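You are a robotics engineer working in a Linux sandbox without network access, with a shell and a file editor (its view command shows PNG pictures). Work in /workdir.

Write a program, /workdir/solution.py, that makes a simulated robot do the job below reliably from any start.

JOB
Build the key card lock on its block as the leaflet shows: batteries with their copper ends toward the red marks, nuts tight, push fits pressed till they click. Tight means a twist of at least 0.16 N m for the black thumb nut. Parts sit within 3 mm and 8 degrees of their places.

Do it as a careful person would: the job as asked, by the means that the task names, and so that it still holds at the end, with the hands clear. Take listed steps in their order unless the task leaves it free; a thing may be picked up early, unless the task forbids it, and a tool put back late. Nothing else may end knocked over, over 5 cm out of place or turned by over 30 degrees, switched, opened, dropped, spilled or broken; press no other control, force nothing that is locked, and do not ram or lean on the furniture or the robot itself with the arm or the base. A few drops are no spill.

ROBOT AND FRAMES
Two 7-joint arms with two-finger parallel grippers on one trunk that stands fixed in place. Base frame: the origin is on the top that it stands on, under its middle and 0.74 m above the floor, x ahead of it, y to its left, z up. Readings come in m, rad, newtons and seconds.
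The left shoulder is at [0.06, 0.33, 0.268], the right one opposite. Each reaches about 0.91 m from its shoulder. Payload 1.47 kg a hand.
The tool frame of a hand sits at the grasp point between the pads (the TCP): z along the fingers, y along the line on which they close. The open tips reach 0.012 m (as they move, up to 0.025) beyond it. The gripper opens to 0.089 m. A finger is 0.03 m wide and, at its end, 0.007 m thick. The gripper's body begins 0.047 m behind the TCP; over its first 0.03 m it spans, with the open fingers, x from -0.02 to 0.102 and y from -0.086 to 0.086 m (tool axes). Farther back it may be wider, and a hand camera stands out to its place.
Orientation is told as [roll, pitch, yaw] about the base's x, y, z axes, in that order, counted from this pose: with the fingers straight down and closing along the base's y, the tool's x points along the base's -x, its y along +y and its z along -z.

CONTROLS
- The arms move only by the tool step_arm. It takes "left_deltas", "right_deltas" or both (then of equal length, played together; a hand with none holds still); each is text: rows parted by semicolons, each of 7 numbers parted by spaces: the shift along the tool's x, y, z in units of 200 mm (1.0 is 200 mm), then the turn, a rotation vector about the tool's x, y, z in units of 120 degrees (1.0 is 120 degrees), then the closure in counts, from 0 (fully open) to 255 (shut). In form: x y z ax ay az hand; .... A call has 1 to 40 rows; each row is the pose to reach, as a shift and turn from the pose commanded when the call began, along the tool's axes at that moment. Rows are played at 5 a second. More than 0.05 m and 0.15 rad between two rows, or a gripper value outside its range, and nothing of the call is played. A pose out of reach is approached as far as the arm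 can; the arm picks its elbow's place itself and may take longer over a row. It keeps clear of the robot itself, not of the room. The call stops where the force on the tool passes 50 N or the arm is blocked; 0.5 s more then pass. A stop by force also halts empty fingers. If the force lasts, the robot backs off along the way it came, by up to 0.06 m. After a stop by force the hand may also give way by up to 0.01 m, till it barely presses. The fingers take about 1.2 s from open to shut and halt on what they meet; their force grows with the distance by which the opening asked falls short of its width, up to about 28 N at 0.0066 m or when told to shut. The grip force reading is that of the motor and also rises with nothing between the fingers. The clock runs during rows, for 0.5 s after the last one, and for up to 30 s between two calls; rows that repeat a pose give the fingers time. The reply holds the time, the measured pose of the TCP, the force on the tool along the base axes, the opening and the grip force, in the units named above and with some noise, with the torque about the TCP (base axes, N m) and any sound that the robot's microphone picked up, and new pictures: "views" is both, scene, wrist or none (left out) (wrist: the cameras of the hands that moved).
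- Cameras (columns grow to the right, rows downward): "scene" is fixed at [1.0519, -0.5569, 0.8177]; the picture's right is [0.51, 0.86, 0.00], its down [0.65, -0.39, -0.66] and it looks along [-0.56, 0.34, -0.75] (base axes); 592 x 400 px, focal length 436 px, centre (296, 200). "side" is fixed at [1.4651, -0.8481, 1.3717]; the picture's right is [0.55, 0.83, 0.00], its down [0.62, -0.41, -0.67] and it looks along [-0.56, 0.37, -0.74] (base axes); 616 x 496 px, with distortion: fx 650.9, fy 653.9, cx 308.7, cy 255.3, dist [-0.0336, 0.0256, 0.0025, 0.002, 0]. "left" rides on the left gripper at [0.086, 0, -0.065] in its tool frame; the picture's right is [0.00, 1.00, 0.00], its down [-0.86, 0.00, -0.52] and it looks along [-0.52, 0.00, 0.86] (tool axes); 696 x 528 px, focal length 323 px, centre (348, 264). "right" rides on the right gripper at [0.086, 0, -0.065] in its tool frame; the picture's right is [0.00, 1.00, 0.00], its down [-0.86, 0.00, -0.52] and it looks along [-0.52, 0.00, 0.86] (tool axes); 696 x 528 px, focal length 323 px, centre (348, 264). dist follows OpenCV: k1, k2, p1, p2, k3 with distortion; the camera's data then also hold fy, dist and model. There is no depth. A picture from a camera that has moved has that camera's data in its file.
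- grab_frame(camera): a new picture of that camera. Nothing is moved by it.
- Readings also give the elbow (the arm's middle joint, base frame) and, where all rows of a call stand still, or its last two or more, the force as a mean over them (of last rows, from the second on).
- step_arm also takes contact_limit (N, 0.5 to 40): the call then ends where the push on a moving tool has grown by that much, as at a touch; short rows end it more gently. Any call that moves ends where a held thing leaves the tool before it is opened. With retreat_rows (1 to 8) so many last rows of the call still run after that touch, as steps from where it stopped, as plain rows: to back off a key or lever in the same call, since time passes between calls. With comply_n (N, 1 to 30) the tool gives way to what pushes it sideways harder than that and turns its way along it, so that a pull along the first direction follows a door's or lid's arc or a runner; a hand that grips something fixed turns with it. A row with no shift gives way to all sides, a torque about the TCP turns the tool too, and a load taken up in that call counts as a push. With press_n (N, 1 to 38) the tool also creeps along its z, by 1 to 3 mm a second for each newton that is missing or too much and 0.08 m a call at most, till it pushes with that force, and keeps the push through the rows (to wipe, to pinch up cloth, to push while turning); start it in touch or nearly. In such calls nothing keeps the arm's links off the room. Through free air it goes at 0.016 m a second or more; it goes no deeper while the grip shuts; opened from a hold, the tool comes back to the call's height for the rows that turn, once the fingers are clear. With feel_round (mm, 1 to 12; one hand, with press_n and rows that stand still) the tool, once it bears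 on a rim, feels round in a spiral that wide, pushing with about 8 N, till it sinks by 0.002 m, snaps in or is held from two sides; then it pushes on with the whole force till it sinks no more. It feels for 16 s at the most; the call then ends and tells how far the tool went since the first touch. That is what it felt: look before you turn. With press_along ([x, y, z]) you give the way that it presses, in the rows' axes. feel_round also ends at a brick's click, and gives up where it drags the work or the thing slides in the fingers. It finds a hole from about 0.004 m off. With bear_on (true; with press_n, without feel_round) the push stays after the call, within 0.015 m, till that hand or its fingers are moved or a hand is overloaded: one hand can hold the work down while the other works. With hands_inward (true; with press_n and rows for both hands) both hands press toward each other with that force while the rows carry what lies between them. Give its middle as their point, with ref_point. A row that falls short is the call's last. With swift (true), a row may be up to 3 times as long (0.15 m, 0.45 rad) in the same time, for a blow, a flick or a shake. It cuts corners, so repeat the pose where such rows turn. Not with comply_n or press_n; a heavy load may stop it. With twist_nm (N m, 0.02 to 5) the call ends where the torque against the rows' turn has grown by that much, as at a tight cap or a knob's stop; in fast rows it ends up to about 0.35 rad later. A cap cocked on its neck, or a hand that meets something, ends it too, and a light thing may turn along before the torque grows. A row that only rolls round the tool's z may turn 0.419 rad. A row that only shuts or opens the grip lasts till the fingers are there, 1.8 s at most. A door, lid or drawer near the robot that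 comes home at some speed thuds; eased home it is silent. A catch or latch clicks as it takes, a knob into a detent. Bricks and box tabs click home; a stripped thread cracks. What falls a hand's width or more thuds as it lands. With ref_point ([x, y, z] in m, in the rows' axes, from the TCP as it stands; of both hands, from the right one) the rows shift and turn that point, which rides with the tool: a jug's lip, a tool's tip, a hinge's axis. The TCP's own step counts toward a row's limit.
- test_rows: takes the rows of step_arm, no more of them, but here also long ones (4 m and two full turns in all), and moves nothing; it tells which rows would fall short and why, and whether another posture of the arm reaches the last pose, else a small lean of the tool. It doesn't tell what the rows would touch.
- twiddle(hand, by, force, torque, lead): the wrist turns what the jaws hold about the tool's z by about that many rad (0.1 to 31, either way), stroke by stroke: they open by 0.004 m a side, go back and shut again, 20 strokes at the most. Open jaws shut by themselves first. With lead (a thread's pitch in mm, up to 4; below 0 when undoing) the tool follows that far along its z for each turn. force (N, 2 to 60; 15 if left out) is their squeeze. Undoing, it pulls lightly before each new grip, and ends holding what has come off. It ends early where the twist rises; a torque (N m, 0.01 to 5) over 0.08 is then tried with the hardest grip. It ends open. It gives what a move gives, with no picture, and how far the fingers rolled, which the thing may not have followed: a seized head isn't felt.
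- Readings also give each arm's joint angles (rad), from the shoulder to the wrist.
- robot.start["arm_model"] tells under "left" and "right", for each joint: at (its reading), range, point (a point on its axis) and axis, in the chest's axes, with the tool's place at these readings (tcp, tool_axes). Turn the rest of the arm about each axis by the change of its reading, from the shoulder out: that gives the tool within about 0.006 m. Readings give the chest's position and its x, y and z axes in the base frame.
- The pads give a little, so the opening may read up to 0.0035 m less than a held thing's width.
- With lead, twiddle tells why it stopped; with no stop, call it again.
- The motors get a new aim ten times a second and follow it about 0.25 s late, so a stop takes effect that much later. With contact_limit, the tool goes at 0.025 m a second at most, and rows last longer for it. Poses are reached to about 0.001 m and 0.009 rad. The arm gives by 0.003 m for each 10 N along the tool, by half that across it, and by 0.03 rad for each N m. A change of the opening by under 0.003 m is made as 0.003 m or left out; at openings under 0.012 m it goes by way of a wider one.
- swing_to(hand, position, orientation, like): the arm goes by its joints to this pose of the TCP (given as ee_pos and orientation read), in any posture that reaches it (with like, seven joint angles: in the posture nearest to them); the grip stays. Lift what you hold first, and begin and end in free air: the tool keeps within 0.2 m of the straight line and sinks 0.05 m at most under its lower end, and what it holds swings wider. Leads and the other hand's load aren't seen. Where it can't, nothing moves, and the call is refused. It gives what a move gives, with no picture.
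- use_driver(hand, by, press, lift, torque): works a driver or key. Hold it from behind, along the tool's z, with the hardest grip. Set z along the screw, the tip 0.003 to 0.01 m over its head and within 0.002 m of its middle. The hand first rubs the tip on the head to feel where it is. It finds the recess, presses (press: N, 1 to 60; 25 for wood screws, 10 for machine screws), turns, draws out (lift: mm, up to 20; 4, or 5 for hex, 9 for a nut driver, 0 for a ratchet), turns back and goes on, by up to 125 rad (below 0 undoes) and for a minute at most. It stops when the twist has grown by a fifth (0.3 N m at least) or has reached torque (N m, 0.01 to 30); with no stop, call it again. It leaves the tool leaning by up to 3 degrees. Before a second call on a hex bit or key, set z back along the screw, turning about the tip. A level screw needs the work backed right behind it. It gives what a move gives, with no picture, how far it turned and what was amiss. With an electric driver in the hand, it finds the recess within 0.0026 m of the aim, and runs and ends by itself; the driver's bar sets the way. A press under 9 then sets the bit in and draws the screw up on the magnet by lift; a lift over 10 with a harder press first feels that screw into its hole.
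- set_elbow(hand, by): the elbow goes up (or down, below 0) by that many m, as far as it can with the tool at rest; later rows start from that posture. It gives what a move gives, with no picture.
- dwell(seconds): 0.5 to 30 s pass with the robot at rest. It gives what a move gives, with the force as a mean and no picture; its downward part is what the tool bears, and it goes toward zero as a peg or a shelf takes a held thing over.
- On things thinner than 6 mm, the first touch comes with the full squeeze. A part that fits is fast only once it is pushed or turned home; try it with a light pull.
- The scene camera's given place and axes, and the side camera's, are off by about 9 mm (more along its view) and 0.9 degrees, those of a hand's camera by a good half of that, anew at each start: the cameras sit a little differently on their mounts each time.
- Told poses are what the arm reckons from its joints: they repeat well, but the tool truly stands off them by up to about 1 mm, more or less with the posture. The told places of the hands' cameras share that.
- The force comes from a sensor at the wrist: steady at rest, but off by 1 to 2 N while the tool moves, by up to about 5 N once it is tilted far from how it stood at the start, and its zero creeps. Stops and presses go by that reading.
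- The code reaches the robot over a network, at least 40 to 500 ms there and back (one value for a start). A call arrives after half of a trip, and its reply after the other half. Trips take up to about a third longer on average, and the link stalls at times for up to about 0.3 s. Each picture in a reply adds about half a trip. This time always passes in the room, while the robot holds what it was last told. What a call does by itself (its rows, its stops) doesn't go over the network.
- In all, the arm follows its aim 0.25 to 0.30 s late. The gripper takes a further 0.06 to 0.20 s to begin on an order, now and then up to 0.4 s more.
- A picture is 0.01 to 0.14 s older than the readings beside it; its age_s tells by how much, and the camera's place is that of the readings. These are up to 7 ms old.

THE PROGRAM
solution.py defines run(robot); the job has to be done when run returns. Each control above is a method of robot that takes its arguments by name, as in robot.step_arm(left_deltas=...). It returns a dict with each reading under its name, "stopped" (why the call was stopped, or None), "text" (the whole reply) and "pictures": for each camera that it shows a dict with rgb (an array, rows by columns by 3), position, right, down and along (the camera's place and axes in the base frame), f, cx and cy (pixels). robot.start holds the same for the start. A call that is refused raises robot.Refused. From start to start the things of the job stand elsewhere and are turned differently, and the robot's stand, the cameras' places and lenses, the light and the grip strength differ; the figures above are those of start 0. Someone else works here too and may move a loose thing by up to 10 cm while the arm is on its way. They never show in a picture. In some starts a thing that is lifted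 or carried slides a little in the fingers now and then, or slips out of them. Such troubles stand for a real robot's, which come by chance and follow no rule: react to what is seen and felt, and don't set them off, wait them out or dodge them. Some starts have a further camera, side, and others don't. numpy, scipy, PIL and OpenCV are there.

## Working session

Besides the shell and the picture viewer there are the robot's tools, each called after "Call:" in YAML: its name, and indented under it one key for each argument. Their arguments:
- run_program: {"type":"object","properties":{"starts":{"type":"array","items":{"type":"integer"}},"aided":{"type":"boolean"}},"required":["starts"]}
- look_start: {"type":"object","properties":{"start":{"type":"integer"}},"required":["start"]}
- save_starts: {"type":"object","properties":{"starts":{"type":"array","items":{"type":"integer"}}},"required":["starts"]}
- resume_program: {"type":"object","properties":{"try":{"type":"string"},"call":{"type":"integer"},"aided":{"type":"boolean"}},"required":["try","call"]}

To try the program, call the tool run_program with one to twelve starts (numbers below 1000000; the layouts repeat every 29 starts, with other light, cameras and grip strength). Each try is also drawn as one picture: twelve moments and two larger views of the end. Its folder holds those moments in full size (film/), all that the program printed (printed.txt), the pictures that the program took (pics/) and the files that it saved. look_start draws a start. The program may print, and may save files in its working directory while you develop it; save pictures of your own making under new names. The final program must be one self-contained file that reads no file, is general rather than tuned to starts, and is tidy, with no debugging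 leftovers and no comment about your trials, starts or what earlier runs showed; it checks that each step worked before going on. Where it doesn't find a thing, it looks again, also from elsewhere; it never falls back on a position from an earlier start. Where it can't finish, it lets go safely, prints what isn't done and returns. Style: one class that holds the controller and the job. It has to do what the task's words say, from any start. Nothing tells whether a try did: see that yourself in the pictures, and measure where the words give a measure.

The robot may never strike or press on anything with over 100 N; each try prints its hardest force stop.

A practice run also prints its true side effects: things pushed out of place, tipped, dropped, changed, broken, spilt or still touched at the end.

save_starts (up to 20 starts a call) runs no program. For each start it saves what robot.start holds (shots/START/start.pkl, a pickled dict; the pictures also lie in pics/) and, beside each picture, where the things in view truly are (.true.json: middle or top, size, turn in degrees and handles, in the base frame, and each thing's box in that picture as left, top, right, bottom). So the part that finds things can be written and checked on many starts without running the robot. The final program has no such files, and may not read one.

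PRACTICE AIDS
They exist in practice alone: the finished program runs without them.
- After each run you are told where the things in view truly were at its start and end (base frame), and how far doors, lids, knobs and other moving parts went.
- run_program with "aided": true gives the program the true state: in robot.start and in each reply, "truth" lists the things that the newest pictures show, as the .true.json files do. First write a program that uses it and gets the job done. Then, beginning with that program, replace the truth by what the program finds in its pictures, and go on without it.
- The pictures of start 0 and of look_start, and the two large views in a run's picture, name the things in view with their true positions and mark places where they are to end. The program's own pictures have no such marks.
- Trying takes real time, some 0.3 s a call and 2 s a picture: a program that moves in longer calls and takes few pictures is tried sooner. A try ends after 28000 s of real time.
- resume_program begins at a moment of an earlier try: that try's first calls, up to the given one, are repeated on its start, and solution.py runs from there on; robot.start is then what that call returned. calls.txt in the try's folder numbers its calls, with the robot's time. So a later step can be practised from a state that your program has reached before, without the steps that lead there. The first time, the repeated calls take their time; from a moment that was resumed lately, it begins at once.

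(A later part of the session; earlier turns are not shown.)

```bash
cd /workdir && ls dev && wc -l dev/*.py && cat dev/build.sh
```

```text
base0.py
blockfit.pkl
blockfit2.pkl
build.sh
data.py
fitall.py
fitlib.py
fitparts.py
geo.py
mos.py
partfit.pkl
parts0.py
s1_geo.py
s2_kit.py
s3_vision.py
s3b_find.py
s4_arm.py
s5_job.py
sheet.py
sol.py
t_plan.py
xdev.py
    88 dev/base0.py
    44 dev/data.py
    12 dev/fitall.py
    60 dev/fitlib.py
    32 dev/fitparts.py
   232 dev/geo.py
    13 dev/mos.py
    40 dev/parts0.py
   213 dev/s1_geo.py
   123 dev/s2_kit.py
   198 dev/s3_vision.py
    65 dev/s3b_find.py
   119 dev/s4_arm.py
   357 dev/s5_job.py
    11 dev/sheet.py
  1075 dev/sol.py
    27 dev/t_plan.py
   148 dev/xdev.py
  2857 total
cd /workdir/dev; F="s1_geo.py s2_kit.py s3_vision.py s3b_find.py s4_arm.py s5_job.py"; cat $F "$@" > ../solution.py; cat $F > sol.py; python -c "import ast;ast.parse(open('../solution.py').read())"
```

```bash
cd /workdir/dev && cat s1_geo.py s2_kit.py
```

```text
"""Builds the key card lock on its test block.

Every thing of the kit is known by its shape, made of boxes and cylinders. The shapes are matched to the
pictures, first by their colours to find them and then by their edges to measure them. The hand cameras are
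calibrated on the block. Lengths are in metres, except in the tables of shapes, which are in millimetres.
"""
from functools import lru_cache
from types import SimpleNamespace

import cv2
import numpy as np
from scipy.spatial.transform import Rotation

MM = 1e-3
DEG = np.pi / 180
DOWN = np.diag([-1.0, 1.0, -1.0])


# ---------------------------------------------------------------- frames

def rot(vector):
    return cv2.Rodrigues(np.asarray(vector, float))[0]


def rotvec(matrix):
    return Rotation.from_matrix(matrix[:3, :3]).as_rotvec()


def pose(xyz=(0, 0, 0), turn=(0, 0, 0)):
    frame = np.eye(4)
    frame[:3, :3] = turn if np.ndim(turn) == 2 else rot(turn)
    frame[:3, 3] = xyz
    return frame


def flat(x, y, z, yaw=0.0):
    return pose((x, y, z), (0, 0, yaw))


def inv(frame):
    return pose(-frame[:3, :3].T @ frame[:3, 3], frame[:3, :3].T)


def apply(frame, points):
    return np.asarray(points, float) @ frame[:3, :3].T + frame[:3, 3]


def raised(frame, by):
    return pose((0, 0, by)) @ frame


def yaw_of(frame):
    return np.arctan2(frame[1, 0], frame[0, 0])


def slant(direction):
    """Angle between a direction and straight down."""
    return np.arccos(np.clip(-direction[2] / np.linalg.norm(direction), -1, 1))


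def wrap(angle):
    return (angle + np.pi) % (2 * np.pi) - np.pi


def gap(a, b):
    """Distance and angle between two poses."""
    return np.linalg.norm(a[:3, 3] - b[:3, 3]), np.linalg.norm(rotvec(inv(a) @ b))


def between(a, b, share):
    step = inv(a) @ b
    return a @ pose(step[:3, 3] * share, rotvec(step) * share)


# ---------------------------------------------------------------- shapes

# colour facing up, colour facing sideways, and whether the colour holds in any light (bare steel mirrors the room)
PAINT = {
    'mat': ((132, 140, 122), (90, 96, 83), 1), 'wood': ((95, 65, 42), (45, 36, 25), 1),
    'plate': ((180, 185, 180), (110, 113, 106), 1), 'black': ((28, 27, 26), (11, 11, 11), 1),
    'red': ((235, 80, 45), (120, 35, 15), 1), 'white': ((226, 225, 212), (200, 198, 188), 1),
    'blue': ((75, 138, 202), (30, 70, 115), 1), 'copper': ((100, 48, 10), (70, 38, 12), 1),
    'green': ((14, 110, 50), (5, 60, 25), 1), 'orange': ((240, 150, 70), (110, 52, 11), 1),
    'steel': ((105, 95, 84), (110, 112, 100), 0), 'brass': ((102, 69, 8), (62, 48, 11), 1),
    'bronze': ((92, 72, 43), (69, 63, 37), 1), 'grey': ((56, 55, 53), (18, 19, 17), 1),
    'pine': ((180, 152, 110), (140, 115, 78), 1), 'hole': ((32, 28, 22), (32, 28, 22), 1),
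}
PAINTS = list(PAINT)
FACING_UP, FACING_SIDE, STEADY = (np.array([PAINT[name][k] for name in PAINTS], float) for k in range(3))


def box(x0, x1, y0, y1, z0, z1, paint, weight=1.0):
    """A solid; its weight tells how much its edges count in a fit."""
    low, high = np.sort([[x0, y0, z0], [x1, y1, z1]], axis=0) * MM
    return low, high, -1, PAINTS.index(paint), weight


def cylinder(axis, u, v, radius, start, end, paint, weight=1.0):
    low, high = [u - radius, v - radius], [u + radius, v + radius]
    low.insert(axis, start)
    high.insert(axis, end)
    return np.array(low) * MM, np.array(high) * MM, axis, PAINTS.index(paint), weight


def rim(x0, x1, y, wall, z0, z1, paint, weight=1.0):
    return [box(x0, x0 + wall, -y, y, z0, z1, paint, weight), box(x1 - wall, x1, -y, y, z0, z1, paint, weight),
            box(x0, x1, -y, wall - y, z0, z1, paint, weight), box(x0, x1, y - wall, y, z0, z1, paint, weight)]


def make_shape(solids, spacing=1.2 * MM):
    """A rigid thing, with points spread along the sharp edges of its solids."""
    low, high, axis, paint, weight = (np.array(column) for column in zip(*solids))
    mid, half, centre = (low + high) / 2, (high - low) / 2, (low.min(0) + high.max(0)) / 2
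    counts = np.maximum(2, np.round(2 * half / spacing)).astype(int)
    points, tangents, owner, unit = [np.zeros((0, 3))], [np.zeros((0, 3))], [], np.eye(3)
    for k in np.flatnonzero(weight > 0):
        for a in (range(3) if axis[k] < 0 else [axis[k]]):
            b, c = (a + 1) % 3, (a + 2) % 3
            if axis[k] < 0:
                run = spread(counts[k, a]) * half[k, a] * unit[a]
                lines = [(run + sb * half[k, b] * unit[b] + sc * half[k, c] * unit[c], np.tile(unit[a], (len(run), 1)))
                         for sb in (-1, 1) for sc in (-1, 1)]
            else:
                angle = np.pi * spread(3 * counts[k, b] + 4)
                ring = half[k, b] * (np.cos(angle) * unit[b] + np.sin(angle) * unit[c])
                lines = [(ring + side * half[k, a] * unit[a], np.cos(angle) * unit[c] - np.sin(angle) * unit[b])
                         for side in (-1, 1)]
            for line, tangent in lines:
                points.append(mid[k] + line)
                tangents.append(tangent)
                owner += [k] * len(line)
    return SimpleNamespace(mid=mid, half=half, axis=axis, paint=paint, weight=weight, counts=counts, centre=centre,
                           low=low.min(0), high=high.max(0), radius=np.linalg.norm(high.max(0) - centre),
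                           points=np.vstack(points), tangents=np.vstack(tangents), owner=np.array(owner, int))


def spread(count):
    return ((np.arange(count) + 0.5) / count * 2 - 1)[:, None]


def edge_points(shape, eye):
    """Points on the sharp edges and on the outlines of the cylinders as seen from eye."""
    points, tangents, owner = [shape.points], [shape.tangents], [shape.owner]
    for k in np.flatnonzero((shape.weight > 0) & (shape.axis >= 0)):
        a = shape.axis[k]
        along, count = np.eye(3)[a], shape.counts[k, a]
        out = (eye - shape.mid[k]) * (1 - along)
        ratio = shape.half[k, (a + 1) % 3] / (np.linalg.norm(out) + 1e-9)
        cos = min(1.0, ratio)
        for side in (-1, 1):
            outline = (cos * out + side * np.sqrt(1 - cos * cos) * np.cross(along, out)) * ratio
            points.append(shape.mid[k] + outline + spread(count) * shape.half[k, a] * along)
            tangents.append(np.tile(along, (count, 1)))
            owner.append(np.full(count, k))
    return np.vstack(points), np.vstack(tangents), np.concatenate(owner)


def cast(shape, eye, rays):
    """Distance, solid and surface normal at which each unit ray from eye first meets the shape."""
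    best, which, normal = np.full(len(rays), np.inf), np.zeros(len(rays), int), np.zeros((len(rays), 3))
    for k, axis in enumerate(shape.axis):
        to, half = shape.mid[k] - eye, shape.half[k]
        near = np.flatnonzero(to @ to - np.maximum(rays @ to, 0) ** 2 <= half @ half)
        if not len(near):
            continue
        ray = rays[near] + 1e-12
        enter, leave = (to - np.sign(ray) * half) / ray, (to + np.sign(ray) * half) / ray
        b, c = (axis + 1) % 3, (axis + 2) % 3
        if axis >= 0:
            square, dot = ray[:, b] ** 2 + ray[:, c] ** 2, ray[:, b] * to[b] + ray[:, c] * to[c]
            rest = dot * dot - square * (to[b] ** 2 + to[c] ** 2 - half[b] ** 2)
            root = np.sqrt(np.maximum(rest, 0))
            enter[:, b] = enter[:, c] = np.where(rest > 0, (dot - root) / square, np.inf)
            leave[:, b] = leave[:, c] = (dot + root) / square
        distance, face = enter.max(1), enter.argmax(1)
        hit = (distance < leave.min(1)) & (distance > 0) & (distance < best[near])
        distance, face, ray, near = distance[hit], face[hit], ray[hit], near[hit]
        facing = -np.eye(3)[face] * np.sign(ray)
        if axis >= 0:
            outward = (ray * distance[:, None] - to) * (1 - np.eye(3)[axis]) / half[b]
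            facing = np.where((face == axis)[:, None], facing, outward)
        best[near], which[near], normal[near] = distance, k, facing
    return best, which, normal


def distances(scene, points, beyond=0.08):
    """Signed distance of each point from the nearest thing of a scene, a list of (shape, pose)."""
    least = np.full(len(points), beyond)
    for shape, frame in scene:
        local = apply(inv(frame), points)
        near = np.flatnonzero((np.maximum(shape.low - local, local - shape.high) < beyond).all(1))
        offset = np.abs(local[near, None] - shape.mid)
        out = offset - shape.half
        for k in np.flatnonzero(shape.axis >= 0):
            b, c = (shape.axis[k] + 1) % 3, (shape.axis[k] + 2) % 3
            out[:, k, b], out[:, k, c] = np.hypot(offset[:, k, b], offset[:, k, c]) - shape.half[k, b], -1
        signed = np.linalg.norm(np.maximum(out, 0), axis=2) + np.minimum(out.max(2), 0)
        least[near] = np.minimum(least[near], signed.min(1))
    return least


def outline(scene, most=300):
    return np.vstack([apply(frame, shape.points[::len(shape.points) // most + 1]) for shape, frame in scene])


def riding(load, tool):
    return [(shape, tool @ frame) for shape, frame in load]


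def clearance(scene, other):
    return min(distances(scene, outline(other)).min(), distances(other, outline(scene)).min())


# ---------------------------------------------------------------- the kit and the gripper

MAT_TOP = 0.008
BOTH = (-1, 1)

BLOCK = make_shape([
    box(-179.5, 179.5, -47.5, 47.5, 0, 40.3, 'wood', 0.3), box(-157.5, 157.5, -24.9, 24.9, 40.3, 44, 'plate', 0.6),
    *rim(-140, -14.5, 23.3, 3.4, 44, 47.5, 'plate', 0.5), *rim(16, 27.8, 15.35, 2.8, 44, 50.6, 'black', 2),
    *rim(46, 68, 19, 2.7, 44, 48.5, 'plate'), cylinder(2, 99, 0, 16.3, 44, 47.3, 'plate'),
    *[cylinder(2, -2.1, 16 * side, 2.7, 44, 50.4, 'brass') for side in BOTH],
    *[cylinder(2, 78.5, 7.2 * side, 1.9, 44, 55, 'plate') for side in BOTH],
    *[cylinder(2, x, 0, 4.45, 44, 71, 'plate') for x in (-149.4, 39)],
    *[cylinder(2, x, 0, 2.45, 71, 85, 'steel') for x in (-149.4, 39)], cylinder(2, 138, 0, 3, 44, 83, 'steel')])

SHAPES = {
    'holder': make_shape([
        box(-59.3, 59.3, -19.5, 19.5, 0, 3.7, 'black'), box(-2.25, 2.25, -19.5, 19.5, 0, 15.3, 'black'),
        box(-59.3, 59.3, -0.9, 0.9, 0, 10, 'black'), box(54.8, 59.3, -19.5, 19.5, 15.5, 15.8, 'red'),
        *[box(54.8 * end, 59.3 * end, -19.5, 19.5, 0, 15.5, 'black') for end in BOTH],
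        *[box(x0, x1, 17.5 * side, 19.5 * side, 0, 10.4, 'black') for side in BOTH
          for x0, x1 in ((-59.3, -40.8), (-16.4, 16.4), (40.8, 59.3))],
        *[box(x - dx, x + dx, 9.05 * side - dy, 9.05 * side + dy, 3.7, top, paint) for side in BOTH
          for x in (-16.25, 40.9) for dx, dy, top, paint in ((7.85, 4.3, 3.75, 'red'), (4, 1, 3.8, 'white'),
                                                             (1, 4, 3.8, 'white'))],
        *[box(x - 3.5, x + 3.5, 8.05 * side, 10.05 * side, 3.7, 3.8, 'white') for side in BOTH
          for x in (-43.35, 13.75)]]),
    'battery': make_shape([
        cylinder(0, 0, 7, 6.9, -24.8, 10.1, 'blue'), cylinder(0, 0, 7, 6.9, 10.1, 22.5, 'copper'),
        cylinder(0, 0, 7, 6.7, 22.5, 23.1, 'blue', 0.3), cylinder(0, 0, 7, 2.5, 23.1, 25, 'steel', 0)]),
    'reader': make_shape([
        box(-18, 18, -21, 21, 8.4, 10, 'green'), box(-15, 5, -11, 11, 10, 20.7, 'steel'),
        box(8.5, 13.5, -12, 12, 2, 8.4, 'black', 0),
        *[box(x - 2.5, x + 2.5, 14 * side, 18 * side, 10, 11.2, 'black') for side in BOTH for x in (-10.5, -1.5)]]),
    'motor': make_shape([
        box(-7.9, 7.9, -16, 16, 0, 3.2, 'orange'), box(-7.95, 7.95, -16, -4.1, 3.2, 17.6, 'orange'),
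        box(-7, 7, -4.1, 14.5, 3.2, 15.2, 'steel', 0.2)]),
    'follower': make_shape([
        cylinder(2, 0, 0, 12.7, 0, 13, 'brass'), box(-23.9, -11.5, -3.85, 3.85, 5, 13, 'brass', 2),
        box(-4.2, 4.2, -4.2, 4.2, 13, 13.02, 'hole', 0.5)]),
    'spindle': make_shape([box(-4, 4, -4, 4, 0, 50.3, 'steel'), cylinder(2, 0, 0, 8.4, 22.5, 26, 'steel')]),
    'cover': make_shape([
        box(-162, 162, -29, 29, 0, 34, 'bronze'), box(-80, 10, -22, 22, 34, 34.4, 'black'),
        cylinder(2, -35, 0, 5.8, 34, 34.45, 'white'), box(-73.1, -70.9, -9, 9, 34, 34.45, 'green'),
        *[cylinder(2, x, 0, radius, 34, 34.02, 'black') for x, radius in ((-149.3, 3.4), (39, 3.4), (99, 6.5),
                                                                          (138, 3.9))]]),
    'nut': make_shape([cylinder(2, 0, 0, 11.15, 0, 11.5, 'grey'), cylinder(2, 0, 0, 9.3, 11.5, 14, 'grey')]),
    'turn': make_shape([cylinder(2, 0, 0, 12.8, 0, 9.3, 'steel'), box(-12.5, 12.5, -3.35, 3.35, 9.3, 23, 'steel')]),
    'lever': make_shape([cylinder(2, 0, 0, 11.9, 0, 19, 'steel'), cylinder(2, 0, 0, 10, 19, 42.4, 'steel'),
                         cylinder(1, 0, 33, 9, -107.3, 0, 'steel')]),
}

# the wooden rests on which some parts lie ready, in the frames of these parts
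RESTS = {
    'battery': make_shape([box(14.5 * end, 23 * end, 7.5 * side, 11 * side, 0, 3, 'pine', 0)
                           for end in BOTH for side in BOTH]),
    'reader': make_shape([box(-15, -10, -17, 17, 0, 8.4, 'pine', 0)]),
    'spindle': make_shape([box(-10.7, 10.7, -10.7, 10.7, 0, 18, 'pine')]),
    'lever': make_shape([box(-15, 15, -99, -87, 0, 24, 'pine', 0)]),
}

# the room behind the block that is left to the leaflet on its stand, in the block's frame
LEAFLET = make_shape([box(-420, 420, 100 + 0.56 * z, 440, z - 8, z + 22, 'white') for z in range(0, 270, 30)], 25 * MM)
COLUMN = make_shape([cylinder(2, 0, 0, 70, 0, 330, 'white')], 15 * MM)


def grip(closing, *bounds, spin=None):
    """The pads meet the faces of a box that lie across the closing axis; they may be spun about a round axis."""
    low, high = np.reshape(bounds, (3, 2)).T * MM
    half = (high - low) / 2 * (1 - np.eye(3)[closing])
    patch = np.stack(np.meshgrid(*(np.linspace(-size, size, 7 if size else 1) for size in half)), -1).reshape(-1, 3)
    return SimpleNamespace(centre=(low + high) / 2, width=(high - low)[closing], closing=np.eye(3)[closing],
                           patch=patch, spin=None if spin is None else np.eye(3)[spin])


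def kind(seats, grips, floor, entry, rest, button=None, alike=(2, 1)):
    """How a kind of part goes on.

    The fingertips stay above floor. The part can first meet its seat when it is entry above it, and once it has
    entered it stops rest above it. A push fit is pressed at its button. alike is an axis and the number of turns
    about it after which the part is the same."""
    return SimpleNamespace(seats=[pose(np.array(seat) * MM) for seat in seats], grips=grips, floor=floor * MM,
                           entry=entry * MM, rest=rest * MM, button=button and np.array(button) * MM,
                           alike=[rot(np.eye(3)[alike[0]] * 2 * np.pi * k / alike[1]) for k in range(alike[1])])


# in the order of the leaflet
KINDS = {
    'holder': kind([(-77.2, 0, 43.7)], [grip(1, -12, 12, -19.6, 19.6, 7, 15)], 5, 4, 1, (0, 0, 15.3)),
    'battery': kind([(-77.4 + x, y, 47.4) for y in (-9.05, 9.05) for x in (-28.55, 28.55)],
                    [grip(1, -7, 7, -6.9, 6.9, 7, 7, spin=0)], 2.5, 12, 7.3, (0, 0, 13.6), (0, 24)),
    'reader': kind([(10.8, 0, 42.2)], [grip(1, -9, 15, -11, 11, 16, 20.7)], 13, 7, 6, (0, 0, 20.7)),
    'motor': kind([(57, 0, 43.5)], [grip(1, -7, 7, -16, 16, 9, 15)], 6, 5, 1, (0, -9, 17.6)),
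    'follower': kind([(99, 0, 43.5)], [grip(1, 0, 0, -12.9, 12.9, 6, 13)], 4.5, 7, 0),
    'spindle': kind([(99, 0, 43.5)], [grip(axis, -4, 4, -4, 4, 32, 50) for axis in (0, 1)], 28, 14, 0, alike=(2, 4)),
    'cover': kind([(0, 0, 40.2)], [grip(1, -12, 12, -29, 29, 14, 32)], 8, 55, 0),
    'nut': kind([(-149.4, 0, 74.2), (39, 0, 74.2)], [grip(1, 0, 0, -10.9, 10.9, 5, 11.5, spin=2)], 3, 11, 4.8,
                alike=(2, 12)),
    'turn': kind([(138, 0, 74.5)], [grip(1, -12, 12, -4, 4, 13, 23)], 10.5, 9, 6.2, (0, 0, 23), (2, 2)),
    'lever': kind([(99, 0, 74.7)], [grip(0, -8.8, 8.8, -39, -15, 33, 33, spin=1)], 6, 20, 2, (0, 0, 42.2)),
}

FULL_OPENING = 0.0888
CAMERA = pose((0.086, 0, -0.065), np.array([[0, -0.855, -0.518], [1, 0, 0], [0, -0.518, 0.855]]))
CAMERA_LEAN = 31.2 * DEG


def tip_reach(opening):
    """How far the fingertips, which swing on links, stand beyond the tool's point at this opening."""
    return np.sqrt(0.055 ** 2 - (opening / 2 - 0.009) ** 2) - 0.0296


@lru_cache(maxsize=None)
def gripper_shape(opening_mm):
    y, tip = opening_mm / 2, tip_reach(opening_mm * MM) / MM
    solids = [box(-29, 30, -53, 53, -150, -45, 'white'), box(72, 108, -16, 16, -97, -62, 'black')]
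    for s in BOTH:
        solids += [box(-15, 15, s * y, s * (y + 7), tip - 38, tip, 'black'),
                   box(-9, 9, s * (y + 7), s * (y + 12.5), tip - 40, tip - 9, 'black'),
                   box(-15, 15, s * y, s * (y + 22), tip - 70, tip - 36, 'black'),
                   box(-9, 9, s * y, s * (y + 50), tip - 80, tip - 54, 'black')]
    return make_shape(solids, 5 * MM)
```

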